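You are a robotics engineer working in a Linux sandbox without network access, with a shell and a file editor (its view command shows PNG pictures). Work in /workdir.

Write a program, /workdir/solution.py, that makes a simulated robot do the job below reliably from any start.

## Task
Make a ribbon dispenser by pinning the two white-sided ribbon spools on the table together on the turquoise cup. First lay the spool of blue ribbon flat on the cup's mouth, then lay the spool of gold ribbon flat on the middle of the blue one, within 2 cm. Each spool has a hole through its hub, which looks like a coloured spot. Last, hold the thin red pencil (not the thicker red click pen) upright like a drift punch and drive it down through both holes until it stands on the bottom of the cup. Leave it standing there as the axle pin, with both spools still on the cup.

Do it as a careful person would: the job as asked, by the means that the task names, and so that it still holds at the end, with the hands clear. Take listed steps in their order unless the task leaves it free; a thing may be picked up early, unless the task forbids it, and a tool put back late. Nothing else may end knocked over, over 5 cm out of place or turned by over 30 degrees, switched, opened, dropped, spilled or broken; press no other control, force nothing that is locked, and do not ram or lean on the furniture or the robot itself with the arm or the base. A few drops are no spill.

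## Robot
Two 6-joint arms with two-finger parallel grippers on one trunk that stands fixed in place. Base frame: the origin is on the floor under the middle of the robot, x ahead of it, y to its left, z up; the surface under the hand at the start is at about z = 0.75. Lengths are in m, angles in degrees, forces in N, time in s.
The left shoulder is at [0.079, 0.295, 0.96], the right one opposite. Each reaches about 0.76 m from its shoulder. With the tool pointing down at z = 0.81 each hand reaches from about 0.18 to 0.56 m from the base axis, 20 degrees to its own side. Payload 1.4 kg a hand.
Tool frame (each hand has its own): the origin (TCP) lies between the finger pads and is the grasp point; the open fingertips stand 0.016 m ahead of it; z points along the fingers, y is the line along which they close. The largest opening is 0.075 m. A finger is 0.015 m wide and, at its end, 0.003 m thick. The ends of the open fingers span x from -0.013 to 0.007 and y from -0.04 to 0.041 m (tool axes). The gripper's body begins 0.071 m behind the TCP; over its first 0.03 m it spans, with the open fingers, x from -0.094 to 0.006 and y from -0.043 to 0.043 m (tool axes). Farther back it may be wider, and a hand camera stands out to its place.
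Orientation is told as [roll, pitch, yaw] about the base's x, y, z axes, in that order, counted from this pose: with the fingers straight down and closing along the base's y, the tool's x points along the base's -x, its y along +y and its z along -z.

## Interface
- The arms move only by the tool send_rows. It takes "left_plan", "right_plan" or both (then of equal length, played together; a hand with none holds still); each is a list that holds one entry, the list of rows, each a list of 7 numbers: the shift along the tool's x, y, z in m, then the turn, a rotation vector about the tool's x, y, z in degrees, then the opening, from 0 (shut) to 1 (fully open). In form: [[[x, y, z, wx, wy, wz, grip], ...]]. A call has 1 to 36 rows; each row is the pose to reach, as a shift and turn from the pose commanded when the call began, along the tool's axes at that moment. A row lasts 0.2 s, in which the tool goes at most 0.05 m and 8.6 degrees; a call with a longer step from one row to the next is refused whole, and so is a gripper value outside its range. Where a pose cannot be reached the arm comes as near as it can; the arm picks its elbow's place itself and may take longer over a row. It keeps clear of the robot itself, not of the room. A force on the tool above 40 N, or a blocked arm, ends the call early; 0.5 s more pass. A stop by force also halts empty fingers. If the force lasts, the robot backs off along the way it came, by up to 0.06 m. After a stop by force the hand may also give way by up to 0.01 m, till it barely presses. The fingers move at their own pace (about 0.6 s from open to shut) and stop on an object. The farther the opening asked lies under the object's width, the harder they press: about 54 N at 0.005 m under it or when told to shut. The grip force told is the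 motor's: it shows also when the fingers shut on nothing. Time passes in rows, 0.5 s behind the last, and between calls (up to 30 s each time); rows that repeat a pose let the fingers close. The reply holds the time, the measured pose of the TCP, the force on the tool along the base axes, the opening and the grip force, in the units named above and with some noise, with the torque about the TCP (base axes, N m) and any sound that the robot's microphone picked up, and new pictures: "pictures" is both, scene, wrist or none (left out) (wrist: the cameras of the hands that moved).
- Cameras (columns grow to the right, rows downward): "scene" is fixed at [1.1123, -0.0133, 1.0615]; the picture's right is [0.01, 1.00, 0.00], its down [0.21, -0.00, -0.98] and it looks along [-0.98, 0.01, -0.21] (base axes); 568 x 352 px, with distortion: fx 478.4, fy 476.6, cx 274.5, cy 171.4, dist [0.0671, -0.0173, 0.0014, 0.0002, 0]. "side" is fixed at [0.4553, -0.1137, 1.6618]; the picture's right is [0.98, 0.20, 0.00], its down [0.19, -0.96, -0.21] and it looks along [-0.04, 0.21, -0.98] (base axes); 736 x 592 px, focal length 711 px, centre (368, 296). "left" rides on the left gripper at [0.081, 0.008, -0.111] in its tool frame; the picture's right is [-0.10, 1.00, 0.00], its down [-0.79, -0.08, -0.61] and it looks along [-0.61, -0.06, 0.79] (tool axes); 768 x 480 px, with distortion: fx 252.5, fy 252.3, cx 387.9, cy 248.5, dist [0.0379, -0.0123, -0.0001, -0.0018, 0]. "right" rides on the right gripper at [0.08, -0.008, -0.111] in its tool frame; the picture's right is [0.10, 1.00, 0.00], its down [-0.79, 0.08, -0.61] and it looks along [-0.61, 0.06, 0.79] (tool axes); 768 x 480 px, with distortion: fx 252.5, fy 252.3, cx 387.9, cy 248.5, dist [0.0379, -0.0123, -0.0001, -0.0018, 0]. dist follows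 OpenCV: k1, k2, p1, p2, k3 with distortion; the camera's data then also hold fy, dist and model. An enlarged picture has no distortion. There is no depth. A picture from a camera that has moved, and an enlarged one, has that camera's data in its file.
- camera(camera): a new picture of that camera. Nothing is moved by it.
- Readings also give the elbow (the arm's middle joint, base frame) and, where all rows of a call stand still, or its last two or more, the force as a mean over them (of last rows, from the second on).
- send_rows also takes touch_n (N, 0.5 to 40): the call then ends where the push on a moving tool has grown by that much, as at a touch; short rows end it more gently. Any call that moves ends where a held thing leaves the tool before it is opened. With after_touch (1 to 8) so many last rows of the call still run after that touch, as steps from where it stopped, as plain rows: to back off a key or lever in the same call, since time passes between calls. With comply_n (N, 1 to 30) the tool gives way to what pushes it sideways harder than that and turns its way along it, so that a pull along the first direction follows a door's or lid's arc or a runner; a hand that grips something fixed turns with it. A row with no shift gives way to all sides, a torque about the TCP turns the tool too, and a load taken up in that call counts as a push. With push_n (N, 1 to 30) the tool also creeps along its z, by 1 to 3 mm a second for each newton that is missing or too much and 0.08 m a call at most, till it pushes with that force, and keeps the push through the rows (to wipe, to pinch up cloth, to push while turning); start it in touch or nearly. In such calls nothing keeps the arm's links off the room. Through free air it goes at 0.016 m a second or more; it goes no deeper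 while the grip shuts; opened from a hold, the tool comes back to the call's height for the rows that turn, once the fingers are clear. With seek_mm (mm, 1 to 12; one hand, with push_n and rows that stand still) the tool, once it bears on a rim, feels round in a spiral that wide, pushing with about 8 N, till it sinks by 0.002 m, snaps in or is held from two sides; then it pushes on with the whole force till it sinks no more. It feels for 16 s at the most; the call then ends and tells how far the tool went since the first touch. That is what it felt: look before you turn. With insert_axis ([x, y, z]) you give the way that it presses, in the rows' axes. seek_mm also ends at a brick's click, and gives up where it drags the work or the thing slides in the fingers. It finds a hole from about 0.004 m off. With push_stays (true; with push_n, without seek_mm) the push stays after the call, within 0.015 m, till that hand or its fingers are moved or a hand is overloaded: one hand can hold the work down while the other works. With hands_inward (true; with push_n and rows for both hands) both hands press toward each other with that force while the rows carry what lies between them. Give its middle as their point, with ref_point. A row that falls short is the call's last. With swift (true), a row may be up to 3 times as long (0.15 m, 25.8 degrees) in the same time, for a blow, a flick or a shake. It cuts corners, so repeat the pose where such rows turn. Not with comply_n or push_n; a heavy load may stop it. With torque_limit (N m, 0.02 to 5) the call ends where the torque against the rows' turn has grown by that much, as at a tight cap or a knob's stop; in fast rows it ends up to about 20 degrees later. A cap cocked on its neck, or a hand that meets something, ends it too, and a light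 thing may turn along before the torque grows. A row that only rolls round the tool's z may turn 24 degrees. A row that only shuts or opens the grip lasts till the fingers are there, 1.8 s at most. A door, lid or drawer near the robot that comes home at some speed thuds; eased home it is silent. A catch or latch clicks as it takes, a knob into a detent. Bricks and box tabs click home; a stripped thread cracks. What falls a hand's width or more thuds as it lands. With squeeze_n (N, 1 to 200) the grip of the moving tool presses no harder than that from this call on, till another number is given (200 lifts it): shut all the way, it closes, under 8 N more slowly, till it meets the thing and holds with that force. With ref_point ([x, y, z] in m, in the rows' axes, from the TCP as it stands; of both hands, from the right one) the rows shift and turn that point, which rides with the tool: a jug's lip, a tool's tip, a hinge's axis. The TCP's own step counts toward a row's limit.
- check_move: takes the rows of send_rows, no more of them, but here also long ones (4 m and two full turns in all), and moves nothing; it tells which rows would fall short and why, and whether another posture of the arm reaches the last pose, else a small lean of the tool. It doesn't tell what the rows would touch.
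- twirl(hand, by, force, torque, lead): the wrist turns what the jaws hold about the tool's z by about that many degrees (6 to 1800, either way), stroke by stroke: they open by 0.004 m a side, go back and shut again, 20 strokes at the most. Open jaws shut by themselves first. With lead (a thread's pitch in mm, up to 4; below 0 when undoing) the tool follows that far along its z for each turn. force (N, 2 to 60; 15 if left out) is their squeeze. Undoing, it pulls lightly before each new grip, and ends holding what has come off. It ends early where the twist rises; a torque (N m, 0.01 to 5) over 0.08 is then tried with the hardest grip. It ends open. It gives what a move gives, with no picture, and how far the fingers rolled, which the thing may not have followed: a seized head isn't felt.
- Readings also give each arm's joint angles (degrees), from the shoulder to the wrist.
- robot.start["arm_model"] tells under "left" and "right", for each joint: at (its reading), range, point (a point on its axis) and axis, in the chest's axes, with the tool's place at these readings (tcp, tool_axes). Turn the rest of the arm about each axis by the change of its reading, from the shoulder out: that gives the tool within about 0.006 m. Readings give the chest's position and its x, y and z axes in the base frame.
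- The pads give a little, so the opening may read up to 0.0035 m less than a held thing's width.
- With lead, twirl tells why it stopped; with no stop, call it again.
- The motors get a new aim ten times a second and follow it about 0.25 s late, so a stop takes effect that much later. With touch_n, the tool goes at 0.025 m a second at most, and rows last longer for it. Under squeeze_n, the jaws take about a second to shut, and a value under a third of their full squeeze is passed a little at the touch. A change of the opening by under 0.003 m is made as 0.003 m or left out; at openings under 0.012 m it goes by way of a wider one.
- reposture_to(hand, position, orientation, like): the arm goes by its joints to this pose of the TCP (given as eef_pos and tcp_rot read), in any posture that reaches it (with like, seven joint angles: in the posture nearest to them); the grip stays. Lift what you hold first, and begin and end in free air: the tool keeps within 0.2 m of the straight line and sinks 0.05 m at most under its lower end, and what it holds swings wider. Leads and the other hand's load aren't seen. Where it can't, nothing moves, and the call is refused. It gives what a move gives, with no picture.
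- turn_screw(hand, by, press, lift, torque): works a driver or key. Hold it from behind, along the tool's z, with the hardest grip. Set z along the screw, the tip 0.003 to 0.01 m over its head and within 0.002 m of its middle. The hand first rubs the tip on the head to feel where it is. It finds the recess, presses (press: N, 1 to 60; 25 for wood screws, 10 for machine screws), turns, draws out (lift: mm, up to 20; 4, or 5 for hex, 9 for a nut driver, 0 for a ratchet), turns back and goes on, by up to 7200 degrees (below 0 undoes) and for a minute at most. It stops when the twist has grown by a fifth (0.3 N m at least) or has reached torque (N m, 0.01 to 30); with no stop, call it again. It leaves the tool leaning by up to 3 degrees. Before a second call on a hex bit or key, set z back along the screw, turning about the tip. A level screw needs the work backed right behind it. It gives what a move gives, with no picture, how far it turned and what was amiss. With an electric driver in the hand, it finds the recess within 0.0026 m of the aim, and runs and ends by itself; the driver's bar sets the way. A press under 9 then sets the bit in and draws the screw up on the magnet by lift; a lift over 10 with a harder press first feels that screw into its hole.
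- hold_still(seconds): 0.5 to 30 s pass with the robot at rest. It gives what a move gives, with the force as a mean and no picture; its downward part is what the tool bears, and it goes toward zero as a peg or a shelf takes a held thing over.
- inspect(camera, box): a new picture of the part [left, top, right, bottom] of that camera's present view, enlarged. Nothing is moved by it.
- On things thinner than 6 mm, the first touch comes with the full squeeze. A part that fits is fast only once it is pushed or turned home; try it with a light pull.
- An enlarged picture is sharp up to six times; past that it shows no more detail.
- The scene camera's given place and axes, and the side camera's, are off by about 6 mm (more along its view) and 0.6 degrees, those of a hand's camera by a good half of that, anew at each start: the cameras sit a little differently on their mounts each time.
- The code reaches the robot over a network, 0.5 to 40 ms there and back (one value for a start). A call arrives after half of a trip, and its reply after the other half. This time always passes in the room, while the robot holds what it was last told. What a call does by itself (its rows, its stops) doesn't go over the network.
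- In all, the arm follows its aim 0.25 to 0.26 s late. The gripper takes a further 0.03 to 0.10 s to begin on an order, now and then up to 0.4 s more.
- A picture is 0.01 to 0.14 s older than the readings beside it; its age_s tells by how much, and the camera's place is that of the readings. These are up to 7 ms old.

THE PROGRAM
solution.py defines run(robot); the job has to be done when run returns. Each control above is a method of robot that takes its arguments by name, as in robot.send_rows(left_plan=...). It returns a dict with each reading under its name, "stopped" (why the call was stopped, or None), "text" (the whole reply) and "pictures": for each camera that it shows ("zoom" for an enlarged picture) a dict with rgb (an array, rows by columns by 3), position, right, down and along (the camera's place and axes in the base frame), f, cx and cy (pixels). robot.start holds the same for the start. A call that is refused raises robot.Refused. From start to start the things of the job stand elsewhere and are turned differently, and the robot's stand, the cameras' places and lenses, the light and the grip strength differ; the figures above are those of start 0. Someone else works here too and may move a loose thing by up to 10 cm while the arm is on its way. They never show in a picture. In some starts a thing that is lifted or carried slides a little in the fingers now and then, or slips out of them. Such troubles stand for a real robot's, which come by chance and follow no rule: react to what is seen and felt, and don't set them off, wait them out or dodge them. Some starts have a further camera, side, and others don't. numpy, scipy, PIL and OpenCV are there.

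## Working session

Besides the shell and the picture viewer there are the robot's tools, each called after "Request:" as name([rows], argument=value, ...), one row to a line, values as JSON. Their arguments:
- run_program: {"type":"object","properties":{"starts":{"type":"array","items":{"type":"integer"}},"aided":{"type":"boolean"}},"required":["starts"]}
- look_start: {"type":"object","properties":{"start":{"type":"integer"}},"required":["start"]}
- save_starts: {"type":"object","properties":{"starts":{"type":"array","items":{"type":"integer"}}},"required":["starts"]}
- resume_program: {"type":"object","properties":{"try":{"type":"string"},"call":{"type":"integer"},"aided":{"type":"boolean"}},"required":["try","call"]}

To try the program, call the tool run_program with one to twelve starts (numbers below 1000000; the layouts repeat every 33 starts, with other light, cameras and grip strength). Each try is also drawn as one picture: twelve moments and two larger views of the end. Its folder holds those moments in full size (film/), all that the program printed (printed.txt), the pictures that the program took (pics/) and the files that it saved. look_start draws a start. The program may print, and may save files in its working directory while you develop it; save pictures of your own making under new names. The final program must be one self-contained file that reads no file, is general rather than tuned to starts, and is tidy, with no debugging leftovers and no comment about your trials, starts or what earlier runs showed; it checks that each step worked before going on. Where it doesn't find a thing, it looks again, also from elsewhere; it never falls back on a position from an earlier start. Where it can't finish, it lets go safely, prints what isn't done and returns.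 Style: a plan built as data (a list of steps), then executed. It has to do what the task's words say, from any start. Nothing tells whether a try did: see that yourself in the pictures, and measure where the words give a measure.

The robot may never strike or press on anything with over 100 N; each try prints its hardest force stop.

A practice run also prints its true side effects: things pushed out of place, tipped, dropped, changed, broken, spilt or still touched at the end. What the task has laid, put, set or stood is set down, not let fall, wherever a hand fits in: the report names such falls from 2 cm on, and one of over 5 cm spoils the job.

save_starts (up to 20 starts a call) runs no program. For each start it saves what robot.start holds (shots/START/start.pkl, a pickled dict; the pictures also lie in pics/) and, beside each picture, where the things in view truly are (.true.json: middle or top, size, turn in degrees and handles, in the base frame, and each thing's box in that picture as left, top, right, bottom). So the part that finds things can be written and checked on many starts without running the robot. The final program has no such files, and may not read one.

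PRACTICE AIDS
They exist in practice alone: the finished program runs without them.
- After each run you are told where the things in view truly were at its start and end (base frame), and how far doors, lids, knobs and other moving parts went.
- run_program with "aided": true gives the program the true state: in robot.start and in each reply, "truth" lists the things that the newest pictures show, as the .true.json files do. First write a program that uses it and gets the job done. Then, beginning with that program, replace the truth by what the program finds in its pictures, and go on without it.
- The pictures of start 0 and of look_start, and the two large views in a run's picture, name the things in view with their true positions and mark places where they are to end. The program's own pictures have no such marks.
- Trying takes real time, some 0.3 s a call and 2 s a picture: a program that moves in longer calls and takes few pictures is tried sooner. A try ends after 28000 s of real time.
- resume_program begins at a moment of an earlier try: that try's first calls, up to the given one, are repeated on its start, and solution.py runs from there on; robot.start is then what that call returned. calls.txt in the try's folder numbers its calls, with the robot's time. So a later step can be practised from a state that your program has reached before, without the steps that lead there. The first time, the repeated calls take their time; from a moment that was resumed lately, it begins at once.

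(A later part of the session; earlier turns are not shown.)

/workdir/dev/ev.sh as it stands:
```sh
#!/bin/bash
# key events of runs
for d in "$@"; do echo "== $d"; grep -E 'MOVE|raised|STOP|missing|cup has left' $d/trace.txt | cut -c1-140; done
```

Request:
run_program(starts=[10,12,13,14,15,16,17,18,19], aided=true)

```text
start 10: the program ran to its end; ended at 275 s after 189 calls; force stops 0; side effects: none; picture: runs/018_start10/film.png
truly, at the start (base frame, m): blue ribbon spool middle [0.34, 0.094, 0.768], turned -94.0 degrees; brush water cup middle [0.537, 0.007, 0.799], turned -18.0 degrees; gold ribbon spool middle [0.577, 0.164, 0.768], turned 68.0 degrees; pencil middle [0.451, -0.07, 0.76], turned -90.0 degrees; water cup top [0.537, 0.007, 0.76], turned -18.0 degrees; purple tasselled tag middle [0.41, 0.355, 0.832], turned -90.0 degrees; pocket album page middle [0.411, 0.35, 0.807], turned to 0.0 degrees (shut 0.0, open 120.0); blue album back cover middle [0.457, 0.318, 0.814], turned to 0.0 degrees (shut 0.0, open 120.0); winter mini album middle [0.416, 0.383, 0.821], turned -90.0 degrees; teal album cover middle [0.38, 0.392, 0.818], turned to -0.0 degrees (shut 0.0, open 150.0); pale blue album page middle [0.444, 0.347, 0.813], turned to 0.0 degrees (shut 0.0, open 120.0); lilac vellum scrap middle [0.336, 0.343, 0.756], its own corners [[0.315, 0.363, 0.756], [0.329, 0.334, 0.756], [0.355, 0.317, 0.756], [0.344, 0.357, 0.756]], 100% lying open; thick yarn strands middle [0.461, 0.395, 0.848], turned to -0.0 degrees (shut 0.0, open 170.0); silver yarn wrap middle [0.48, 0.389, 0.86], turned to 0.0 degrees (shut 0.0, open 170.0); long yarn tassel middle [0.481, 0.383, 0.83], turned to -0.0 degrees (shut 0.0, open 190.0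); upper yarn knot middle [0.49, 0.406, 0.86], turned to 0.0 degrees (shut 0.0, open 190.0)
truly, at the end (base frame, m): blue ribbon spool middle [0.536, 0.006, 0.853], turned -138.0 degrees; brush water cup middle [0.537, 0.007, 0.799], turned -18.0 degrees; gold ribbon spool middle [0.536, 0.006, 0.877], turned 47.0 degrees; pencil middle [0.532, 0.005, 0.846], turned 13.0 degrees; water cup top [0.537, 0.007, 0.76], turned -18.0 degrees; teal album cover middle [0.38, 0.392, 0.818], turned to -0.0 degrees (shut 0.0, open 150.0); purple tasselled tag middle [0.41, 0.355, 0.832], turned -90.0 degrees; thick yarn strands middle [0.461, 0.395, 0.848], turned to -0.0 degrees (shut 0.0, open 170.0); winter mini album middle [0.416, 0.383, 0.821], turned -90.0 degrees; silver yarn wrap middle [0.48, 0.389, 0.86], turned to 0.0 degrees (shut 0.0, open 170.0); pocket album page middle [0.411, 0.35, 0.807], turned to 0.0 degrees (shut 0.0, open 120.0); upper yarn knot middle [0.49, 0.406, 0.86], turned to 0.0 degrees (shut 0.0, open 190.0); pale blue album page middle [0.444, 0.347, 0.813], turned to 0.0 degrees (shut 0.0, open 120.0); round album tag middle [0.406, 0.429, 0.802], turned to 0.0 degrees (shut 0.0, open 150.0); long yarn tassel middle [0.481, 0.383, 0.83], turned to -0.0 degrees (shut 0.0, open 190.0); blue album back cover middle [0.457, 0.318, 0.814], turned to 0.0 degrees (shut 0.0, open 120.0)
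truly, parts that move: pocket album page turns from 0 (shut) to 120 (open) degrees: 0 at the start, 0 to 0 on the way, 0 at the end; blue album back cover turns from 0 (shut) to 120 (open) degrees: 0 at the start, 0 to 0 on the way, 0 at the end; teal album cover turns from 0 (shut) to 150 (open) degrees: -0 at the start, -0 to -0 on the way, -0 at the end; pale blue album page turns from 0 (shut) to 120 (open) degrees: 0 at the start, 0 to 0 on the way, 0 at the end; thick yarn strands turns from 0 (shut) to 170 (open) degrees: -0 at the start, -0 to -0 on the way, -0 at the end; silver yarn wrap turns from 0 (shut) to 170 (open) degrees: 0 at the start, 0 to 0 on the way, 0 at the end; long yarn tassel turns from 0 (shut) to 190 (open) degrees: -0 at the start, -0 to -0 on the way, -0 at the end; upper yarn knot turns from 0 (shut) to 190 (open) degrees: 0 at the start, 0 to 0 on the way, 0 at the end
things about the blue are not as they were

start 12: the program ran to its end; ended at 224 s after 150 calls; force stops 0; side effects: none; picture: runs/018_start12/film.png
truly, at the start (base frame, m): blue ribbon spool middle [0.421, 0.168, 0.768], turned 42.0 degrees; brush water cup middle [0.56, -0.028, 0.799], turned 102.0 degrees; gold ribbon spool middle [0.589, 0.161, 0.768], turned -37.0 degrees; pencil middle [0.451, -0.07, 0.76], turned -90.0 degrees; water cup top [0.56, -0.028, 0.76], turned 102.0 degrees; purple tasselled tag middle [0.41, 0.355, 0.832], turned -90.0 degrees; blue album back cover middle [0.457, 0.318, 0.814], turned to 0.0 degrees (shut 0.0, open 120.0); pocket album page middle [0.411, 0.35, 0.807], turned to 0.0 degrees (shut 0.0, open 120.0); pale blue album page middle [0.444, 0.347, 0.813], turned to 0.0 degrees (shut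 0.0, open 120.0); winter mini album middle [0.416, 0.383, 0.821], turned -90.0 degrees; teal album cover middle [0.379, 0.392, 0.818], turned to -0.0 degrees (shut 0.0, open 150.0); lilac vellum scrap middle [0.336, 0.343, 0.756], its own corners [[0.315, 0.363, 0.756], [0.329, 0.334, 0.756], [0.355, 0.317, 0.756], [0.343, 0.357, 0.756]], 100% lying open; thick yarn strands middle [0.46, 0.395, 0.848], turned to -0.0 degrees (shut 0.0, open 170.0); silver yarn wrap middle [0.479, 0.389, 0.86], turned to 0.0 degrees (shut 0.0, open 170.0); long yarn tassel middle [0.481, 0.383, 0.83], turned to -0.0 degrees (shut 0.0, open 190.0); upper yarn knot middle [0.49, 0.406, 0.86], turned to 0.0 degrees (shut 0.0, open 190.0)
truly, at the end (base frame, m): blue ribbon spool middle [0.559, -0.028, 0.853], turned 22.0 degrees; brush water cup middle [0.56, -0.028, 0.799], turned 102.0 degrees; gold ribbon spool middle [0.56, -0.028, 0.877], turned -56.0 degrees; pencil middle [0.566, -0.028, 0.846], turned -178.0 degrees; water cup top [0.56, -0.028, 0.76], turned 102.0 degrees; purple tasselled tag middle [0.41, 0.355, 0.832], turned -90.0 degrees; teal album cover middle [0.379, 0.392, 0.818], turned to -0.0 degrees (shut 0.0, open 150.0); thick yarn strands middle [0.46, 0.395, 0.848], turned to -0.0 degrees (shut 0.0, open 170.0); winter mini album middle [0.416, 0.383, 0.821], turned -90.0 degrees; silver yarn wrap middle [0.479, 0.389, 0.86], turned to 0.0 degrees (shut 0.0, open 170.0); pocket album page middle [0.411, 0.35, 0.807], turned to 0.0 degrees (shut 0.0, open 120.0); upper yarn knot middle [0.49, 0.406, 0.86], turned to 0.0 degrees (shut 0.0, open 190.0); pale blue album page middle [0.444, 0.347, 0.813], turned to 0.0 degrees (shut 0.0, open 120.0); round album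 tag middle [0.406, 0.429, 0.802], turned to 0.0 degrees (shut 0.0, open 150.0); long yarn tassel middle [0.481, 0.383, 0.83], turned to -0.0 degrees (shut 0.0, open 190.0); blue album back cover middle [0.457, 0.318, 0.814], turned to 0.0 degrees (shut 0.0, open 120.0)
truly, parts that move: blue album back cover turns from 0 (shut) to 120 (open) degrees: 0 at the start, 0 to 0 on the way, 0 at the end; pocket album page turns from 0 (shut) to 120 (open) degrees: 0 at the start, 0 to 0 on the way, 0 at the end; pale blue album page turns from 0 (shut) to 120 (open) degrees: 0 at the start, 0 to 0 on the way, 0 at the end; teal album cover turns from 0 (shut) to 150 (open) degrees: -0 at the start, -0 to -0 on the way, -0 at the end; thick yarn strands turns from 0 (shut) to 170 (open) degrees: -0 at the start, -0 to -0 on the way, -0 at the end; silver yarn wrap turns from 0 (shut) to 170 (open) degrees: 0 at the start, 0 to 0 on the way, 0 at the end; long yarn tassel turns from 0 (shut) to 190 (open) degrees: -0 at the start, -0 to -0 on the way, -0 at the end; upper yarn knot turns from 0 (shut) to 190 (open) degrees: 0 at the start, 0 to 0 on the way, 0 at the end

start 13: the program ran to its end; ended at 453 s after 232 calls; force stops 0; side effects: none; picture: runs/018_start13/film.png
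truly, at the start (base frame, m): blue ribbon spool middle [0.467, 0.118, 0.768], turned 43.0 degrees; brush water cup middle [0.585, -0.099, 0.799], turned 57.0 degrees; gold ribbon spool middle [0.616, 0.103, 0.768], turned -92.0 degrees; pencil middle [0.501, -0.12, 0.76], turned -90.0 degrees; water cup top [0.585, -0.099, 0.76], turned 57.0 degrees; teal album cover middle [0.43, 0.342, 0.818], turned to -0.0 degrees (shut 0.0, open 150.0); wide lace tail middle [0.427, 0.434, 0.765], its own corners [[0.44, 0.395, 0.775], [0.379, 0.452, 0.754], [0.419, 0.48, 0.75], [0.465, 0.409, 0.775]], 88% lying open; round album tag middle [0.456, 0.379, 0.802], turned to 0.0 degrees (shut 0.0, open 150.0); winter mini album middle [0.466, 0.333, 0.821], turned -90.0 degrees; purple tasselled tag middle [0.46, 0.305, 0.832], turned -90.0 degrees; lilac vellum scrap middle [0.386, 0.293, 0.756], its own corners [[0.365, 0.313, 0.756], [0.379, 0.284, 0.756], [0.405, 0.267, 0.756], [0.394, 0.307, 0.756]], 100% lying open; thick yarn strands middle [0.511, 0.345, 0.848], turned to -0.0 degrees (shut 0.0, open 170.0); pocket album page middle [0.461, 0.3, 0.807], turned to 0.0 degrees (shut 0.0, open 120.0); silver yarn wrap middle [0.53, 0.339, 0.86], turned to 0.0 degrees (shut 0.0, open 170.0); upper yarn knot middle [0.54, 0.356, 0.86], turned to 0.0 degrees (shut 0.0, open 190.0); pale blue album page middle [0.494, 0.297, 0.813], turned to 0.0 degrees (shut 0.0, open 120.0)
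truly, at the end (base frame, m): blue ribbon spool middle [0.585, -0.099, 0.853], turned -16.0 degrees; brush water cup middle [0.585, -0.099, 0.799], turned 57.0 degrees; gold ribbon spool middle [0.585, -0.099, 0.877], turned -133.0 degrees; pencil middle [0.357, -0.069, 0.76], turned 110.0 degrees; water cup top [0.585, -0.099, 0.76], turned 57.0 degrees; teal album cover middle [0.43, 0.342, 0.818], turned to -0.0 degrees (shut 0.0, open 150.0); purple tasselled tag middle [0.46, 0.305, 0.832], turned -90.0 degrees; winter mini album middle [0.466, 0.333, 0.821], turned -90.0 degrees; thick yarn strands middle [0.511, 0.345, 0.848], turned to -0.0 degrees (shut 0.0, open 170.0); round album tag middle [0.456, 0.379, 0.802], turned to 0.0 degrees (shut 0.0, open 150.0); silver yarn wrap middle [0.53, 0.339, 0.86], turned to 0.0 degrees (shut 0.0, open 170.0); pocket album page middle [0.461, 0.3, 0.807], turned to 0.0 degrees (shut 0.0, open 120.0); upper yarn knot middle [0.54, 0.356, 0.86], turned to 0.0 degrees (shut 0.0, open 190.0); pale blue album page middle [0.494, 0.297, 0.813], turned to 0.0 degrees (shut 0.0, open 120.0); long yarn tassel middle [0.531, 0.333, 0.83], turned to -0.0 degrees (shut 0.0, open 190.0); lilac vellum scrap middle [0.386, 0.293, 0.756], its own corners [[0.365, 0.313, 0.756], [0.379, 0.284, 0.756], [0.405, 0.267, 0.756], [0.394, 0.307, 0.756]], 100% lying open
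truly, parts that move: teal album cover turns from 0 (shut) to 150 (open) degrees: -0 at the start, -0 to -0 on the way, -0 at the end; round album tag turns from 0 (shut) to 150 (open) degrees: 0 at the start, 0 to 0 on the way, 0 at the end; thick yarn strands turns from 0 (shut) to 170 (open) degrees: -0 at the start, -0 to -0 on the way, -0 at the end; pocket album page turns from 0 (shut) to 120 (open) degrees: 0 at the start, 0 to 0 on the way, 0 at the end; silver yarn wrap turns from 0 (shut) to 170 (open) degrees: 0 at the start, 0 to 0 on the way, 0 at the end; upper yarn knot turns from 0 (shut) to 190 (open) degrees: 0 at the start, 0 to 0 on the way, 0 at the end; pale blue album page turns from 0 (shut) to 120 (open) degrees: 0 at the start, 0 to 0 on the way, 0 at the end; long yarn tassel turns from 0 (shut) to 190 (open) degrees: -0 at the start, -0 to -0 on the way, -0 at the end
the pile cannot be watched
the pile cannot be watched
the pile cannot be watched
the pile cannot be watched
Not done: drive the pencil down through both hubs

start 14: the program ran to its end; ended at 305 s after 200 calls; force stops 0; side effects: none; picture: runs/018_start14/film.png
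truly, at the start (base frame, m): blue ribbon spool middle [0.397, 0.153, 0.768], turned 86.0 degrees; brush water cup middle [0.55, 0.0, 0.799], turned -90.0 degrees; gold ribbon spool middle [0.62, 0.175, 0.768], turned -133.0 degrees; pencil middle [0.551, -0.12, 0.76], turned -90.0 degrees; water cup top [0.55, 0.0, 0.76], turned -90.0 degrees; purple tasselled tag middle [0.51, 0.305, 0.832], turned -90.0 degrees; teal album cover middle [0.479, 0.342, 0.818], turned to -0.0 degrees (shut 0.0, open 150.0); lilac vellum scrap middle [0.436, 0.293, 0.756], its own corners [[0.415, 0.313, 0.756], [0.429, 0.284, 0.756], [0.455, 0.267, 0.756], [0.443, 0.307, 0.756]], 100% lying open; winter mini album middle [0.516, 0.333, 0.821], turned -90.0 degrees; pocket album page middle [0.511, 0.3, 0.807], turned to 0.0 degrees (shut 0.0, open 120.0); pale blue album page middle [0.544, 0.297, 0.813], turned to 0.0 degrees (shut 0.0, open 120.0); blue album back cover middle [0.557, 0.268, 0.814], turned to 0.0 degrees (shut 0.0, open 120.0); thick yarn strands middle [0.56, 0.345, 0.848], turned to -0.0 degrees (shut 0.0, open 170.0); round album tag middle [0.506, 0.379, 0.802], turned to 0.0 degrees (shut 0.0, open 150.0); silver yarn wrap middle [0.579, 0.339, 0.86], turned to 0.0 degrees (shut 0.0, open 170.0); long yarn tassel middle [0.581, 0.333, 0.83], turned to -0.0 degrees (shut 0.0, open 190.0)
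truly, at the end (base frame, m): blue ribbon spool middle [0.549, -0.002, 0.853], turned 37.0 degrees; brush water cup middle [0.55, 0.0, 0.799], turned -90.0 degrees; gold ribbon spool middle [0.548, 0.0, 0.877], turned 156.0 degrees; pencil middle [0.547, 0.003, 0.846], turned -64.0 degrees; water cup top [0.55, 0.0, 0.76], turned -90.0 degrees; teal album cover middle [0.479, 0.342, 0.818], turned to -0.0 degrees (shut 0.0, open 150.0); winter mini album middle [0.516, 0.333, 0.821], turned -90.0 degrees; purple tasselled tag middle [0.51, 0.305, 0.832], turned -90.0 degrees; round album tag middle [0.506, 0.379, 0.802], turned to 0.0 degrees (shut 0.0, open 150.0); pocket album page middle [0.511, 0.3, 0.807], turned to 0.0 degrees (shut 0.0, open 120.0); thick yarn strands middle [0.56, 0.345, 0.848], turned to -0.0 degrees (shut 0.0, open 170.0); lilac vellum scrap middle [0.436, 0.293, 0.756], its own corners [[0.415, 0.313, 0.756], [0.429, 0.284, 0.756], [0.455, 0.267, 0.756], [0.443, 0.307, 0.756]], 100% lying open; silver yarn wrap middle [0.579, 0.339, 0.86], turned to 0.0 degrees (shut 0.0, open 170.0); wide lace tail middle [0.477, 0.434, 0.765], its own corners [[0.49, 0.396, 0.775], [0.429, 0.452, 0.754], [0.469, 0.48, 0.75], [0.515, 0.409, 0.775]], 88% lying open; pale blue album page middle [0.544, 0.297, 0.813], turned to 0.0 degrees (shut 0.0, open 120.0); upper yarn knot middle [0.59, 0.356, 0.86], turned to 0.0 degrees (shut 0.0, open 190.0)
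truly, parts that move: teal album cover turns from 0 (shut) to 150 (open) degrees: -0 at the start, -0 to -0 on the way, -0 at the end; pocket album page turns from 0 (shut) to 120 (open) degrees: 0 at the start, 0 to 0 on the way, 0 at the end; pale blue album page turns from 0 (shut) to 120 (open) degrees: 0 at the start, 0 to 0 on the way, 0 at the end; blue album back cover turns from 0 (shut) to 120 (open) degrees: 0 at the start, 0 to 0 on the way, 0 at the end; thick yarn strands turns from 0 (shut) to 170 (open) degrees: -0 at the start, -0 to -0 on the way, -0 at the end; round album tag turns from 0 (shut) to 150 (open) degrees: 0 at the start, 0 to 0 on the way, 0 at the end; silver yarn wrap turns from 0 (shut) to 170 (open) degrees: 0 at the start, 0 to 0 on the way, 0 at the end; long yarn tassel turns from 0 (shut) to 190 (open) degrees: -0 at the start, -0 to -0 on the way, -0 at the end
no clear way for the right hand

start 15: the program ran to its end; ended at 196 s after 97 calls; force stops 0; side effects: none; picture: runs/018_start15/film.png
truly, at the start (base frame, m): blue ribbon spool middle [0.452, 0.149, 0.768], turned -104.0 degrees; brush water cup middle [0.5, 0.0, 0.799], turned -90.0 degrees; gold ribbon spool middle [0.625, 0.026, 0.768], turned -179.0 degrees; pencil middle [0.501, -0.12, 0.76], turned -90.0 degrees; water cup top [0.5, 0.0, 0.76], turned -90.0 degrees; purple tasselled tag middle [0.46, 0.305, 0.832], turned -90.0 degrees; teal album cover middle [0.43, 0.342, 0.818], turned to -0.0 degrees (shut 0.0, open 150.0); lilac vellum scrap middle [0.386, 0.293, 0.756], its own corners [[0.365, 0.313, 0.756], [0.379, 0.284, 0.756], [0.405, 0.267, 0.756], [0.394, 0.307, 0.756]], 100% lying open; pocket album page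 middle [0.461, 0.3, 0.807], turned to 0.0 degrees (shut 0.0, open 120.0); winter mini album middle [0.466, 0.333, 0.821], turned -90.0 degrees; blue album back cover middle [0.507, 0.268, 0.814], turned to 0.0 degrees (shut 0.0, open 120.0); pale blue album page middle [0.494, 0.297, 0.813], turned to 0.0 degrees (shut 0.0, open 120.0); thick yarn strands middle [0.511, 0.345, 0.848], turned to -0.0 degrees (shut 0.0, open 170.0); silver yarn wrap middle [0.53, 0.339, 0.86], turned to 0.0 degrees (shut 0.0, open 170.0); round album tag middle [0.456, 0.379, 0.802], turned to 0.0 degrees (shut 0.0, open 150.0); long yarn tassel middle [0.531, 0.333, 0.83], turned to -0.0 degrees (shut 0.0, open 190.0)
truly, at the end (base frame, m): blue ribbon spool middle [0.5, 0.0, 0.853], turned -134.0 degrees; brush water cup middle [0.5, 0.0, 0.799], turned -90.0 degrees; gold ribbon spool middle [0.697, 0.019, 0.768], turned 175.0 degrees; pencil middle [0.501, -0.12, 0.76], turned -90.0 degrees; water cup top [0.5, 0.0, 0.76], turned -90.0 degrees; teal album cover middle [0.43, 0.342, 0.818], turned to -0.0 degrees (shut 0.0, open 150.0); purple tasselled tag middle [0.46, 0.305, 0.832], turned -90.0 degrees; winter mini album middle [0.466, 0.333, 0.821], turned -90.0 degrees; thick yarn strands middle [0.511, 0.345, 0.848], turned to -0.0 degrees (shut 0.0, open 170.0); round album tag middle [0.456, 0.379, 0.802], turned to 0.0 degrees (shut 0.0, open 150.0); pocket album page middle [0.461, 0.3, 0.807], turned to 0.0 degrees (shut 0.0, open 120.0); silver yarn wrap middle [0.53, 0.339, 0.86], turned to 0.0 degrees (shut 0.0, open 170.0); upper yarn knot middle [0.54, 0.356, 0.86], turned to 0.0 degrees (shut 0.0, open 190.0); pale blue album page middle [0.494, 0.297, 0.813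], turned to 0.0 degrees (shut 0.0, open 120.0); lilac vellum scrap middle [0.386, 0.293, 0.756], its own corners [[0.365, 0.313, 0.756], [0.379, 0.284, 0.756], [0.405, 0.267, 0.756], [0.394, 0.307, 0.756]], 100% lying open; long yarn tassel middle [0.531, 0.333, 0.83], turned to -0.0 degrees (shut 0.0, open 190.0)
truly, parts that move: teal album cover turns from 0 (shut) to 150 (open) degrees: -0 at the start, -0 to -0 on the way, -0 at the end; pocket album page turns from 0 (shut) to 120 (open) degrees: 0 at the start, 0 to 0 on the way, 0 at the end; blue album back cover turns from 0 (shut) to 120 (open) degrees: 0 at the start, 0 to 0 on the way, 0 at the end; pale blue album page turns from 0 (shut) to 120 (open) degrees: 0 at the start, 0 to 0 on the way, 0 at the end; thick yarn strands turns from 0 (shut) to 170 (open) degrees: -0 at the start, -0 to -0 on the way, -0 at the end; silver yarn wrap turns from 0 (shut) to 170 (open) degrees: 0 at the start, 0 to 0 on the way, 0 at the end; round album tag turns from 0 (shut) to 150 (open) degrees: 0 at the start, 0 to 0 on the way, 0 at the end; long yarn tassel turns from 0 (shut) to 190 (open) degrees: -0 at the start, -0 to -0 on the way, -0 at the end
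looking again for: gold
looking again for: gold
the gold is not where it should be
no hand has room to move the gold
no hand has room to move the gold
no hand has room to move the gold
Not done: lay the gold spool on the blue one
Not done: drive the pencil down through both hubs

start 16: the program ran to its end; ended at 251 s after 170 calls; force stops 0; side effects: none; picture: runs/018_start16/film.png
truly, at the start (base frame, m): blue ribbon spool middle [0.479, 0.1, 0.768], turned -85.0 degrees; brush water cup middle [0.509, -0.021, 0.799], turned 3.0 degrees; gold ribbon spool middle [0.604, 0.047, 0.768], turned 169.0 degrees; pencil middle [0.451, -0.12, 0.76], turned -90.0 degrees; water cup top [0.509, -0.021, 0.76], turned 3.0 degrees; teal album cover middle [0.38, 0.342, 0.818], turned to -0.0 degrees (shut 0.0, open 150.0); round album tag middle [0.406, 0.379, 0.802], turned to 0.0 degrees (shut 0.0, open 150.0); wide lace tail middle [0.377, 0.434, 0.765], its own corners [[0.39, 0.395, 0.775], [0.329, 0.452, 0.754], [0.369, 0.48, 0.75], [0.415, 0.409, 0.775]], 88% lying open; winter mini album middle [0.416, 0.333, 0.821], turned -90.0 degrees; thick yarn strands middle [0.461, 0.345, 0.848], turned to -0.0 degrees (shut 0.0, open 170.0); purple tasselled tag middle [0.41, 0.305, 0.832], turned -90.0 degrees; silver yarn wrap middle [0.48, 0.339, 0.86], turned to 0.0 degrees (shut 0.0, open 170.0); upper yarn knot middle [0.49, 0.356, 0.86], turned to 0.0 degrees (shut 0.0, open 190.0); pocket album page middle [0.411, 0.3, 0.807], turned to 0.0 degrees (shut 0.0, open 120.0); long yarn tassel middle [0.481, 0.333, 0.83], turned to -0.0 degrees (shut 0.0, open 190.0); lilac vellum scrap middle [0.336, 0.293, 0.756], its own corners [[0.315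, 0.313, 0.756], [0.329, 0.284, 0.756], [0.355, 0.267, 0.756], [0.344, 0.307, 0.756]], 100% lying open
truly, at the end (base frame, m): blue ribbon spool middle [0.507, -0.022, 0.853], turned -137.0 degrees; brush water cup middle [0.509, -0.021, 0.799], turned 3.0 degrees; gold ribbon spool middle [0.508, -0.02, 0.877], turned -158.0 degrees; pencil middle [0.514, -0.022, 0.846], turned -169.0 degrees; water cup top [0.509, -0.021, 0.76], turned 3.0 degrees; teal album cover middle [0.38, 0.342, 0.818], turned to -0.0 degrees (shut 0.0, open 150.0); thick yarn strands middle [0.461, 0.345, 0.848], turned to -0.0 degrees (shut 0.0, open 170.0); silver yarn wrap middle [0.48, 0.339, 0.86], turned to 0.0 degrees (shut 0.0, open 170.0); purple tasselled tag middle [0.41, 0.305, 0.832], turned -90.0 degrees; winter mini album middle [0.416, 0.333, 0.821], turned -90.0 degrees; upper yarn knot middle [0.49, 0.356, 0.86], turned to 0.0 degrees (shut 0.0, open 190.0); round album tag middle [0.406, 0.379, 0.802], turned to 0.0 degrees (shut 0.0, open 150.0); pocket album page middle [0.411, 0.3, 0.807], turned to 0.0 degrees (shut 0.0, open 120.0); long yarn tassel middle [0.481, 0.333, 0.83], turned to -0.0 degrees (shut 0.0, open 190.0); pale blue album page middle [0.444, 0.297, 0.813], turned to 0.0 degrees (shut 0.0, open 120.0); sheer ribbon end middle [0.509, 0.366, 0.835], its own corners [[0.508, 0.364, 0.856], [0.52, 0.371, 0.818], [0.509, 0.367, 0.815], [0.498, 0.362, 0.852]], 20% lying open
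truly, parts that move: teal album cover turns from 0 (shut) to 150 (open) degrees: -0 at the start, -0 to -0 on the way, -0 at the end; round album tag turns from 0 (shut) to 150 (open) degrees: 0 at the start, 0 to 0 on the way, 0 at the end; thick yarn strands turns from 0 (shut) to 170 (open) degrees: -0 at the start, -0 to -0 on the way, -0 at the end; silver yarn wrap turns from 0 (shut) to 170 (open) degrees: 0 at the start, 0 to 0 on the way, 0 at the end; upper yarn knot turns from 0 (shut) to 190 (open) degrees: 0 at the start, 0 to 0 on the way, 0 at the end; pocket album page turns from 0 (shut) to 120 (open) degrees: 0 at the start, 0 to 0 on the way, 0 at the end; long yarn tassel turns from 0 (shut) to 190 (open) degrees: -0 at the start, -0 to -0 on the way, -0 at the end; pale blue album page turns from 0 (shut) to 120 (open) degrees: 0 at the start, 0 to 0 on the way, 0 at the end

start 17: the program ran to its end; ended at 263 s after 176 calls; force stops 0; side effects: none; picture: runs/018_start17/film.png
truly, at the start (base frame, m): blue ribbon spool middle [0.37, 0.11, 0.768], turned -176.0 degrees; brush water cup middle [0.45, 0.0, 0.799], turned -90.0 degrees; gold ribbon spool middle [0.545, 0.161, 0.768], turned -114.0 degrees; pencil middle [0.451, -0.12, 0.76], turned -90.0 degrees; water cup top [0.45, 0.0, 0.76], turned -90.0 degrees; purple tasselled tag middle [0.41, 0.305, 0.832], turned -90.0 degrees; pocket album page middle [0.411, 0.3, 0.807], turned to 0.0 degrees (shut 0.0, open 120.0); blue album back cover middle [0.457, 0.268, 0.814], turned to 0.0 degrees (shut 0.0, open 120.0); winter mini album middle [0.416, 0.333, 0.821], turned -90.0 degrees; teal album cover middle [0.379, 0.342, 0.818], turned to -0.0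 degrees (shut 0.0, open 150.0); pale blue album page middle [0.444, 0.297, 0.813], turned to 0.0 degrees (shut 0.0, open 120.0); thick yarn strands middle [0.46, 0.345, 0.848], turned to -0.0 degrees (shut 0.0, open 170.0); silver yarn wrap middle [0.479, 0.339, 0.86], turned to 0.0 degrees (shut 0.0, open 170.0); lilac vellum scrap middle [0.336, 0.293, 0.756], its own corners [[0.315, 0.313, 0.756], [0.329, 0.284, 0.756], [0.355, 0.267, 0.756], [0.343, 0.307, 0.756]], 100% lying open; long yarn tassel middle [0.481, 0.333, 0.83], turned to -0.0 degrees (shut 0.0, open 190.0); upper yarn knot middle [0.49, 0.356, 0.86], turned to 0.0 degrees (shut 0.0, open 190.0)
truly, at the end (base frame, m): blue ribbon spool middle [0.452, 0.004, 0.853], turned 143.0 degrees; brush water cup middle [0.45, 0.001, 0.799], turned -90.0 degrees; gold ribbon spool middle [0.453, 0.006, 0.877], turned 176.0 degrees; pencil middle [0.45, 0.003, 0.846], turned 36.0 degrees; water cup top [0.45, 0.001, 0.76], turned -90.0 degrees; teal album cover middle [0.379, 0.342, 0.818], turned to -0.0 degrees (shut 0.0, open 150.0); thick yarn strands middle [0.46, 0.345, 0.848], turned to -0.0 degrees (shut 0.0, open 170.0); purple tasselled tag middle [0.41, 0.305, 0.832], turned -90.0 degrees; silver yarn wrap middle [0.479, 0.339, 0.86], turned to 0.0 degrees (shut 0.0, open 170.0); winter mini album middle [0.416, 0.333, 0.821], turned -90.0 degrees; upper yarn knot middle [0.49, 0.356, 0.86], turned to 0.0 degrees (shut 0.0, open 190.0); round album tag middle [0.406, 0.379, 0.802], turned to 0.0 degrees (shut 0.0, open 150.0); pocket album page middle [0.411, 0.3, 0.807], turned to 0.0 degrees (shut 0.0, open 120.0); pale blue album page middle [0.444, 0.297, 0.813], turned to 0.0 degrees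 (shut 0.0, open 120.0); long yarn tassel middle [0.481, 0.333, 0.83], turned to -0.0 degrees (shut 0.0, open 190.0); blue album back cover middle [0.457, 0.268, 0.814], turned to 0.0 degrees (shut 0.0, open 120.0)
truly, parts that move: pocket album page turns from 0 (shut) to 120 (open) degrees: 0 at the start, 0 to 0 on the way, 0 at the end; blue album back cover turns from 0 (shut) to 120 (open) degrees: 0 at the start, 0 to 0 on the way, 0 at the end; teal album cover turns from 0 (shut) to 150 (open) degrees: -0 at the start, -0 to -0 on the way, -0 at the end; pale blue album page turns from 0 (shut) to 120 (open) degrees: 0 at the start, 0 to 0 on the way, 0 at the end; thick yarn strands turns from 0 (shut) to 170 (open) degrees: -0 at the start, -0 to -0 on the way, -0 at the end; silver yarn wrap turns from 0 (shut) to 170 (open) degrees: 0 at the start, 0 to 0 on the way, 0 at the end; long yarn tassel turns from 0 (shut) to 190 (open) degrees: -0 at the start, -0 to -0 on the way, -0 at the end; upper yarn knot turns from 0 (shut) to 190 (open) degrees: 0 at the start, 0 to 0 on the way, 0 at the end
looking again for: blue

start 18: the program ran to its end; ended at 268 s after 181 calls; force stops 0; side effects: none; picture: runs/018_start18/film.png
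truly, at the start (base frame, m): blue ribbon spool middle [0.407, 0.09, 0.768], turned 97.0 degrees; brush water cup middle [0.461, -0.041, 0.799], turned 158.0 degrees; gold ribbon spool middle [0.609, 0.112, 0.768], turned -60.0 degrees; pencil middle [0.551, -0.12, 0.76], turned -90.0 degrees; water cup top [0.461, -0.041, 0.76], turned 158.0 degrees; lilac vellum scrap middle [0.436, 0.293, 0.756], its own corners [[0.415, 0.313, 0.756], [0.429, 0.284, 0.756], [0.455, 0.267, 0.756], [0.444, 0.307, 0.756]], 100% lying open; purple tasselled tag middle [0.51, 0.305, 0.832], turned -90.0 degrees; pocket album page middle [0.511, 0.3, 0.807], turned to 0.0 degrees (shut 0.0, open 120.0); teal album cover middle [0.48, 0.342, 0.818], turned to -0.0 degrees (shut 0.0, open 150.0); winter mini album middle [0.516, 0.333, 0.821], turned -90.0 degrees; blue album back cover middle [0.557, 0.268, 0.814], turned to 0.0 degrees (shut 0.0, open 120.0); pale blue album page middle [0.544, 0.297, 0.813], turned to 0.0 degrees (shut 0.0, open 120.0); thick yarn strands middle [0.561, 0.345, 0.848], turned to -0.0 degrees (shut 0.0, open 170.0); round album tag middle [0.506, 0.379, 0.802], turned to 0.0 degrees (shut 0.0, open 150.0); silver yarn wrap middle [0.58, 0.339, 0.86], turned to 0.0 degrees (shut 0.0, open 170.0); long yarn tassel middle [0.581, 0.333, 0.83], turned to -0.0 degrees (shut 0.0, open 190.0)
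truly, at the end (base frame, m): blue ribbon spool middle [0.459, -0.041, 0.853], turned 128.0 degrees; brush water cup middle [0.461, -0.041, 0.799], turned 158.0 degrees; gold ribbon spool middle [0.459, -0.04, 0.877], turned -119.0 degrees; pencil middle [0.457, -0.045, 0.846], turned 42.0 degrees; water cup top [0.461, -0.041, 0.76], turned 158.0 degrees; teal album cover middle [0.48, 0.342, 0.818], turned to -0.0 degrees (shut 0.0, open 150.0); purple tasselled tag middle [0.51, 0.305, 0.832], turned -90.0 degrees; winter mini album middle [0.516, 0.333, 0.821], turned -90.0 degrees; round album tag middle [0.506, 0.379, 0.802], turned to 0.0 degrees (shut 0.0, open 150.0); pocket album page middle [0.511, 0.3, 0.807], turned to 0.0 degrees (shut 0.0, open 120.0); thick yarn strands middle [0.561, 0.345, 0.848], turned to -0.0 degrees (shut 0.0, open 170.0); silver yarn wrap middle [0.58, 0.339, 0.86], turned to 0.0 degrees (shut 0.0, open 170.0); lilac vellum scrap middle [0.436, 0.293, 0.756], its own corners [[0.415, 0.313, 0.756], [0.429, 0.284, 0.756], [0.455, 0.267, 0.756], [0.444, 0.307, 0.756]], 100% lying open; pale blue album page middle [0.544, 0.297, 0.813], turned to 0.0 degrees (shut 0.0, open 120.0); upper yarn knot middle [0.59, 0.356, 0.86], turned to 0.0 degrees (shut 0.0, open 190.0); wide lace tail middle [0.477, 0.434, 0.765], its own corners [[0.49, 0.395, 0.775], [0.429, 0.452, 0.754], [0.469, 0.48, 0.75], [0.515, 0.409, 0.775]], 88% lying open
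truly, parts that move: pocket album page turns from 0 (shut) to 120 (open) degrees: 0 at the start, 0 to 0 on the way, 0 at the end; teal album cover turns from 0 (shut) to 150 (open) degrees: -0 at the start, -0 to -0 on the way, -0 at the end; blue album back cover turns from 0 (shut) to 120 (open) degrees: 0 at the start, 0 to 0 on the way, 0 at the end; pale blue album page turns from 0 (shut) to 120 (open) degrees: 0 at the start, 0 to 0 on the way, 0 at the end; thick yarn strands turns from 0 (shut) to 170 (open) degrees: -0 at the start, -0 to -0 on the way, -0 at the end; round album tag turns from 0 (shut) to 150 (open) degrees: 0 at the start, 0 to 0 on the way, 0 at the end; silver yarn wrap turns from 0 (shut) to 170 (open) degrees: 0 at the start, 0 to 0 on the way, 0 at the end; long yarn tassel turns from 0 (shut) to 190 (open) degrees: -0 at the start, -0 to -0 on the way, -0 at the end

start 19: the program ran to its end; ended at 347 s after 232 calls; force stops 0; side effects: none; picture: runs/018_start19/film.png
truly, at the start (base frame, m): blue ribbon spool middle [0.505, 0.047, 0.768], turned 13.0 degrees; brush water cup middle [0.565, -0.078, 0.799], turned 173.0 degrees; gold ribbon spool middle [0.649, 0.122, 0.768], turned 58.0 degrees; pencil middle [0.501, -0.17, 0.76], turned -90.0 degrees; water cup top [0.565, -0.078, 0.76], turned 173.0 degrees; teal album cover middle [0.429, 0.292, 0.818], turned to -0.0 degrees (shut 0.0, open 150.0); wide lace tail middle [0.427, 0.384, 0.765], its own corners [[0.44, 0.345, 0.775], [0.379, 0.402, 0.754], [0.419, 0.43, 0.75], [0.465, 0.359, 0.775]], 88% lying open; round album tag middle [0.456, 0.329, 0.802], turned to 0.0 degrees (shut 0.0, open 150.0); winter mini album middle [0.466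, 0.283, 0.821], turned -90.0 degrees; thick yarn strands middle [0.511, 0.295, 0.848], turned to -0.0 degrees (shut 0.0, open 170.0); purple tasselled tag middle [0.46, 0.255, 0.832], turned -90.0 degrees; silver yarn wrap middle [0.53, 0.289, 0.86], turned to 0.0 degrees (shut 0.0, open 170.0); upper yarn knot middle [0.54, 0.306, 0.86], turned to 0.0 degrees (shut 0.0, open 190.0); pocket album page middle [0.461, 0.25, 0.807], turned to 0.0 degrees (shut 0.0, open 120.0); lilac vellum scrap middle [0.386, 0.243, 0.756], its own corners [[0.365, 0.263, 0.756], [0.379, 0.234, 0.756], [0.405, 0.217, 0.756], [0.394, 0.257, 0.756]], 100% lying open; long yarn tassel middle [0.531, 0.283, 0.83], turned to -0.0 degrees (shut 0.0, open 190.0)
truly, at the end (base frame, m): blue ribbon spool middle [0.565, -0.08, 0.853], turned -6.0 degrees; brush water cup middle [0.565, -0.078, 0.799], turned 172.0 degrees; gold ribbon spool middle [0.567, -0.08, 0.877], turned 48.0 degrees; pencil middle [0.565, -0.083, 0.846], turned 67.0 degrees; water cup top [0.565, -0.078, 0.76], turned 172.0 degrees; teal album cover middle [0.429, 0.292, 0.818], turned to -0.0 degrees (shut 0.0, open 150.0); winter mini album middle [0.466, 0.283, 0.821], turned -90.0 degrees; round album tag middle [0.456, 0.329, 0.802], turned to 0.0 degrees (shut 0.0, open 150.0); purple tasselled tag middle [0.46, 0.255, 0.832], turned -90.0 degrees; thick yarn strands middle [0.511, 0.295, 0.848], turned to -0.0 degrees (shut 0.0, open 170.0); silver yarn wrap middle [0.53, 0.289, 0.86], turned to 0.0 degrees (shut 0.0, open 170.0); pocket album page middle [0.461, 0.25, 0.807], turned to 0.0 degrees (shut 0.0, open 120.0); upper yarn knot middle [0.54, 0.306, 0.86], turned to 0.0 degrees (shut 0.0, open 190.0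); wide lace tail middle [0.427, 0.384, 0.765], its own corners [[0.44, 0.345, 0.775], [0.379, 0.402, 0.754], [0.419, 0.43, 0.75], [0.465, 0.359, 0.775]], 88% lying open; pale blue album page middle [0.494, 0.247, 0.813], turned to 0.0 degrees (shut 0.0, open 120.0); lilac vellum scrap middle [0.386, 0.243, 0.756], its own corners [[0.365, 0.263, 0.756], [0.379, 0.234, 0.756], [0.405, 0.217, 0.756], [0.394, 0.257, 0.756]], 100% lying open
truly, parts that move: teal album cover turns from 0 (shut) to 150 (open) degrees: -0 at the start, -0 to -0 on the way, -0 at the end; round album tag turns from 0 (shut) to 150 (open) degrees: 0 at the start, 0 to 0 on the way, 0 at the end; thick yarn strands turns from 0 (shut) to 170 (open) degrees: -0 at the start, -0 to -0 on the way, -0 at the end; silver yarn wrap turns from 0 (shut) to 170 (open) degrees: 0 at the start, 0 to 0 on the way, 0 at the end; upper yarn knot turns from 0 (shut) to 190 (open) degrees: 0 at the start, 0 to 0 on the way, 0 at the end; pocket album page turns from 0 (shut) to 120 (open) degrees: 0 at the start, 0 to 0 on the way, 0 at the end; long yarn tassel turns from 0 (shut) to 190 (open) degrees: -0 at the start, -0 to -0 on the way, -0 at the end; pale blue album page turns from 0 (shut) to 120 (open) degrees: 0 at the start, 0 to 0 on the way, 0 at the end
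looking again for: cup
the pencil cannot be made out over the spools
```

```bash
cd /workdir; dev/ev.sh runs/018_start{13,14,15,17,19} | grep -v 'MOVE blue' | cut -c1-110; grep -A22 'MOVED gold' runs/018_start15/trace.txt | head -30| cut -c1-170
```

```text
== runs/018_start13
  79.5 #50 MOVE gold 1.36 left lean 32 turn 0 take -10 spot [530,60,780] put -30.0
 122.2 #74 MOVE gold 1.65 right lean 32 turn 0 take 40 spot None put 20.0
 167.0 #103 MOVE pencil 0.62 right lean 0 turn 180 take 91 spot [410,0,760] put 110.0
 202.4 #122 MOVE pencil 1.35 right lean 0 turn 0 take 110 spot None put -20.0
 268.9 #150 MOVE pencil 1.24 right lean -8 turn 0 take -70 spot None put -10.0
 327.7 #177 MOVE pencil 1.10 right lean 0 turn 0 take -70 spot None put -20.0
 388.5 #204 MOVE pencil 1.02 right lean -8 turn 0 take -70 spot None put -10.0
== runs/018_start14
  67.4 #46 MOVE gold 1.05 left lean 38 turn 0 take 40 spot None put -30.0
 113.3 #79 MOVE pencil 0.20 right lean 45 turn 0 take 90 spot [410,0,760] put 90.0
 146.1 #98 travel raised Setback('no clear way for the right hand')
 180.1 #113 MOVE pencil 0.92 right lean 15 turn 0 take -10 spot [500,-150,760] put -50.0
 213.1 #130 MOVE pencil 1.22 right lean 0 turn 0 take -50 spot None put 70.0
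 289.0 #194 !! MOVED pencil [550,-4,854] [547,3,846]
== runs/018_start15
  74.1 #47 MOVE gold 0.91 left lean 44 turn 0 take -50 spot None put -30.0
  85.9 #50   missing gold
 100.9 #58 MOVE gold 0.64 left lean 44 turn 0 take -60 spot None put -30.0
 112.3 #61   missing gold
 127.7 #69 MOVE gold 0.62 left lean 44 turn 0 take -60 spot None put -30.0
 139.2 #74 !! MOVED gold [625,26,768] [697,19,768]
 142.2 #75   missing gold
 142.2 #77 measure raised Setback('the gold is not where it should be')
 158.7 #84 choose_move raised Setback('no hand has room to move the gold')
 169.7 #88 choose_move raised Setback('no hand has room to move the gold')
 180.3 #92 choose_move raised Setback('no hand has room to move the gold')
== runs/018_start17
  40.4 #20 !! MOVED blue [370,110,768] [331,188,768]
  43.7 #21   missing blue
  89.8 #53 MOVE gold 1.25 left lean 32 turn 0 take 30 spot None put -40.0
 134.7 #84 MOVE pencil 0.94 right lean 15 turn 0 take 91 spot [320,0,760] put 90.0
 160.5 #99 !! MOVED blue [451,-1,853] [452,4,853]
 160.5 #99 !! MOVED gold [451,-1,877] [453,6,877]
 172.3 #103 MOVE pencil 1.28 right lean -8 turn 0 take 90 spot None put 70.0
 248.8 #170 !! MOVED pencil [454,6,846] [450,3,846]
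== runs/018_start19
  38.0 #19   cup has left [557,-73,830]
  82.7 #52 MOVE gold 1.11 left lean 44 turn 0 take 10 spot [560,90,780] put 20.0
 127.4 #77 MOVE gold 1.50 right lean 38 turn 0 take 40 spot None put 20.0
 178.8 #112 MOVE pencil 0.90 right lean 15 turn 0 take 89 spot [440,-60,760] put 90.0
 214.5 #133 MOVE pencil 1.32 right lean 0 turn 0 take 90 spot None put 60.0
 318.2 #220 !! MOVED pencil [566,-79,846] [565,-83,846]
 326.6 #226 locate_shaft raised Setback('the pencil cannot be made out over the spools')
 139.2 #74 !! MOVED gold [625,26,768] [697,19,768]
 142.2 #74   settle [611,59,824] err [0.2 0.4 1.1] 0.0
 142.2 #75 look left pencil[507,-43,760] cup[507,-8,842] blue[508,-8,866] gold[635,16,779]  off [-0.7  0.  -0.7 -1.2  0.7 -1.4]
 142.2 #75   missing gold
 142.2 #77 measure raised Setback('the gold is not where it should be')
 148.7 #78   travel left [330,360,1020] err [-0.5  0.5  0.2]
 151.1 #79   travel right [360,-270,1020] err [ 2.2 -2.3  0.1]
 151.1 #80 look right pencil[504,-43,760] cup[508,-4,835] blue[508,-4,859] gold[720,22,763] unsure blue gold off [-0.9  0.3 -1.   1.2 -0.7 -0.2]
 155.2 #81   travel right [420,-50,1020] err [-0.4  1.   0.7]
 155.2 #82 look right pencil[507,-44,760] cup[507,-8,841] blue[507,-8,866] gold[719,12,769] unsure gold off [-0.9  0.3 -0.9  1.1 -0.7 -0.1]
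 158.7 #83   travel right [500,-170,1020] err [-0.8 -1.2 -1.7]
 158.7 #84 look right pencil[507,-44,760] cup[507,-8,841] blue[507,-8,866] gold[714,15,771]  off [-1.   0.4 -1.1  1.3 -0.7 -0.1]
 158.7 #84 choose_move raised Setback('no hand has room to move the gold')
 166.1 #85   travel right [360,-270,1020] err [ 1.  -0.   0.9]
 166.1 #86 look right pencil[505,-46,760] cup[506,-10,839] blue[507,-10,864] gold[724,20,761] unsure blue gold off [-0.9  0.3 -1.1  1.3 -0.7 -0.1]
 169.7 #87   travel right [420,-50,1020] err [0.6 1.3 0.4]
 169.7 #88 look right pencil[507,-44,760] cup[507,-8,841] blue[507,-8,866] gold[718,12,771]  off [-1.   0.3 -1.   1.2 -0.7 -0. ]
 169.7 #88 choose_move raised Setback('no hand has room to move the gold')
 176.4 #89   travel right [360,-270,1020] err [ 0.1  0.2 -0.2]
 176.4 #90 look right pencil[504,-45,760] cup[506,-9,838] blue[506,-9,863] gold[721,19,764] unsure blue gold off [-0.9  0.3 -1.1  1.4 -0.7 -0.1]
 180.3 #91   travel right [420,-50,1020] err [0.5 1.4 0.5]
 180.3 #92 look right pencil[507,-45,760] cup[507,-8,841] blue[508,-8,866] gold[717,10,771]  off [-1.   0.3 -1.1  1.3 -0.7 -0. ]
 180.3 #92 choose_move raised Setback('no hand has room to move the gold')
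```

```bash
cd /workdir; grep -A27 '#84 MOVE' runs/018_start17/trace.txt | grep -v nudge | cut -c1-170; echo; grep -B6 -A1 'no clear way' runs/018_start14/trace.txt | cut -c1-170; echo; grep -B3 'cup has left' runs/018_start19/trace.txt | cut -c1-170;  grep -B8 'locate_shaft raised' runs/018_start19/trace.txt | cut -c1-200
```

```text
 134.7 #84 MOVE pencil 0.94 right lean 15 turn 0 take 91 spot [320,0,760] put 90.0
 140.0 #85   travel left [330,360,1020] err [-1.   0.2  1.3]
 144.7 #86   travel right [459,-218,903] err [ 1.2 -0.5 -0.5]
 144.7 #87 look right pencil[452,-26,760] cup[452,15,839] blue[452,12,864] gold[452,11,889]  off [ 0.7 -0.3 -0.4 -0.2 -0.8 -2.9]
 144.7 #88 pencil [451.3 -25.  760.1] tilt [  0.9 -57.3] q1.00 TRUE pencil [451,-120,760] y-90 t9
 148.4 #89   settle [453,-140,823] err [ 0.2  0.2 -0.5] 0.2
 148.4 #90 pencil [451.6 -22.  760. ] tilt [  0.8 -57.3] q1.00 TRUE pencil [451,-120,760] y-90 t9
 149.8 #91   settle [453,-137,791] err [-0.3 -0.5  0.7] 0.2
 149.8 #92 pencil [452.4 -20.3 760. ] tilt [  0.5 -57.3] q1.00 TRUE pencil [451,-120,760] y-90 t9
 153.6 #95   settle [453,-135,778] err [ 0.4  0.7 -0. ] 0.1
 158.0 #97 closed pencil 0.0062 29.2
 160.5 #98   settle [453,-137,823] err [0.4 0.9 0.9] 0.1
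 160.5 #99 !! MOVED blue [451,-1,853] [452,4,853]
 160.5 #99 !! MOVED gold [451,-1,877] [453,6,877]
 165.5 #99   travel right [320,-115,808] err [ 0.1  0.3 -0.2]
 167.0 #100   settle [320,-115,778] err [-0.9 -0.2 -0.4] 0.3
 170.2 #102 let go
 172.3 #103   settle [320,-115,813] err [1.3 0.3 1. ] 0.4
 172.3 #103 MOVE pencil 1.28 right lean -8 turn 0 take 90 spot None put 70.0
 178.3 #105   travel right [320,-82,905] err [-0.8 -0.8  1. ]
 178.3 #106 look right cup[454,16,839] blue[454,13,864] gold[455,12,888] pencil[318,-11,760]  off [ 0.9 -0.3 -0.4 -0.2 -1.  -3.1]
 178.3 #107 pencil [318.  -10.1 760. ] tilt [  0.  -57.3] q1.00 TRUE pencil [318,-99,760] y-91 t0
 183.0 #109   settle [318,-32,823] err [0.5 0.2 0.2] 0.2
 183.0 #110 pencil [318.7  -7.1 760. ] tilt [  0.2 -57.3] q1.00 TRUE pencil [318,-99,760] y-91 t0
 184.3 #111   settle [319,-29,791] err [ 0.5 -0.   1. ] 0.3
 184.3 #112 pencil [318.5  -6.1 760. ] tilt [  0.3 -57.3] q1.00 TRUE pencil [318,-99,760] y-91 t0

 132.1 #88   settle [566,-84,789] err [ 0.8 -1.3  0.7] 0.3
 132.1 #89 pencil [566.2 -23.9 760. ] tilt [  1.  -57.3] q1.00 TRUE pencil [551,-120,760] y-90 t9
 138.2 #94   settle [567,-84,776] err [0.3 0.2 1.5] 0.2
 139.7 #95   nudge [567,-84,771] err [0.5 0.3 6.1] F [-0.9, -0.6, 3.1]
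 142.8 #96 closed pencil 0.0061 50.4
 146.1 #98   settle [566,-84,821] err [ 0.1 -0.4 -4.1] 0.4
 146.1 #98 travel raised Setback('no clear way for the right hand')
 151.5 #99   travel right [330,-360,1020] err [-0.2  0.4  1. ]

  31.2 #16   travel left [330,360,1020] err [0.9 0.6 0.5]
  38.0 #17   travel right [478,11,897] err [-0.4  0.1  0.7]
  38.0 #18 look right blue[528,53,782] cup[589,-72,842] pencil[524,-86,760] gold[677,133,779]  off [-0.1 -0.1 -0.4 -4.8  0.7 -0.4]
  38.0 #19   cup has left [557,-73,830]
 316.0 #217   nudge [583,-88,914] err [ 0.4  0.3 -0.1] F [-1.8, -0.2, 2.5]
 317.1 #218   nudge [583,-88,912] err [-0.5  0.4  1.3] F [-4.4, -0.7, 2.1]
 318.2 #219   nudge [583,-88,910] err [ 0.8 -0.   3.1] F [-1.4, 0.7, 2.7]
 318.2 #220 !! MOVED pencil [566,-79,846] [565,-83,846]
 320.3 #220 let go
 323.7 #221   settle [549,-148,923] err [0.3 0.3 0.5] 0.3
 323.7 #222 measure left gold [592.1 -73.9 891.9] tilt [-0.1  0.1] q0.75 blue [589.4 -73.2 868. ] tilt [0.1 0.4] q0.70 cup [589.4 -71.  843.8] tilt [0.1 0.1] q0.88 TRUE gold [567,-80,877] y48 t0 TRUE 
 326.6 #225   travel left [516,-10,987] err [-1.2  0.7 -6. ]
 326.6 #226 locate_shaft raised Setback('the pencil cannot be made out over the spools')
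```

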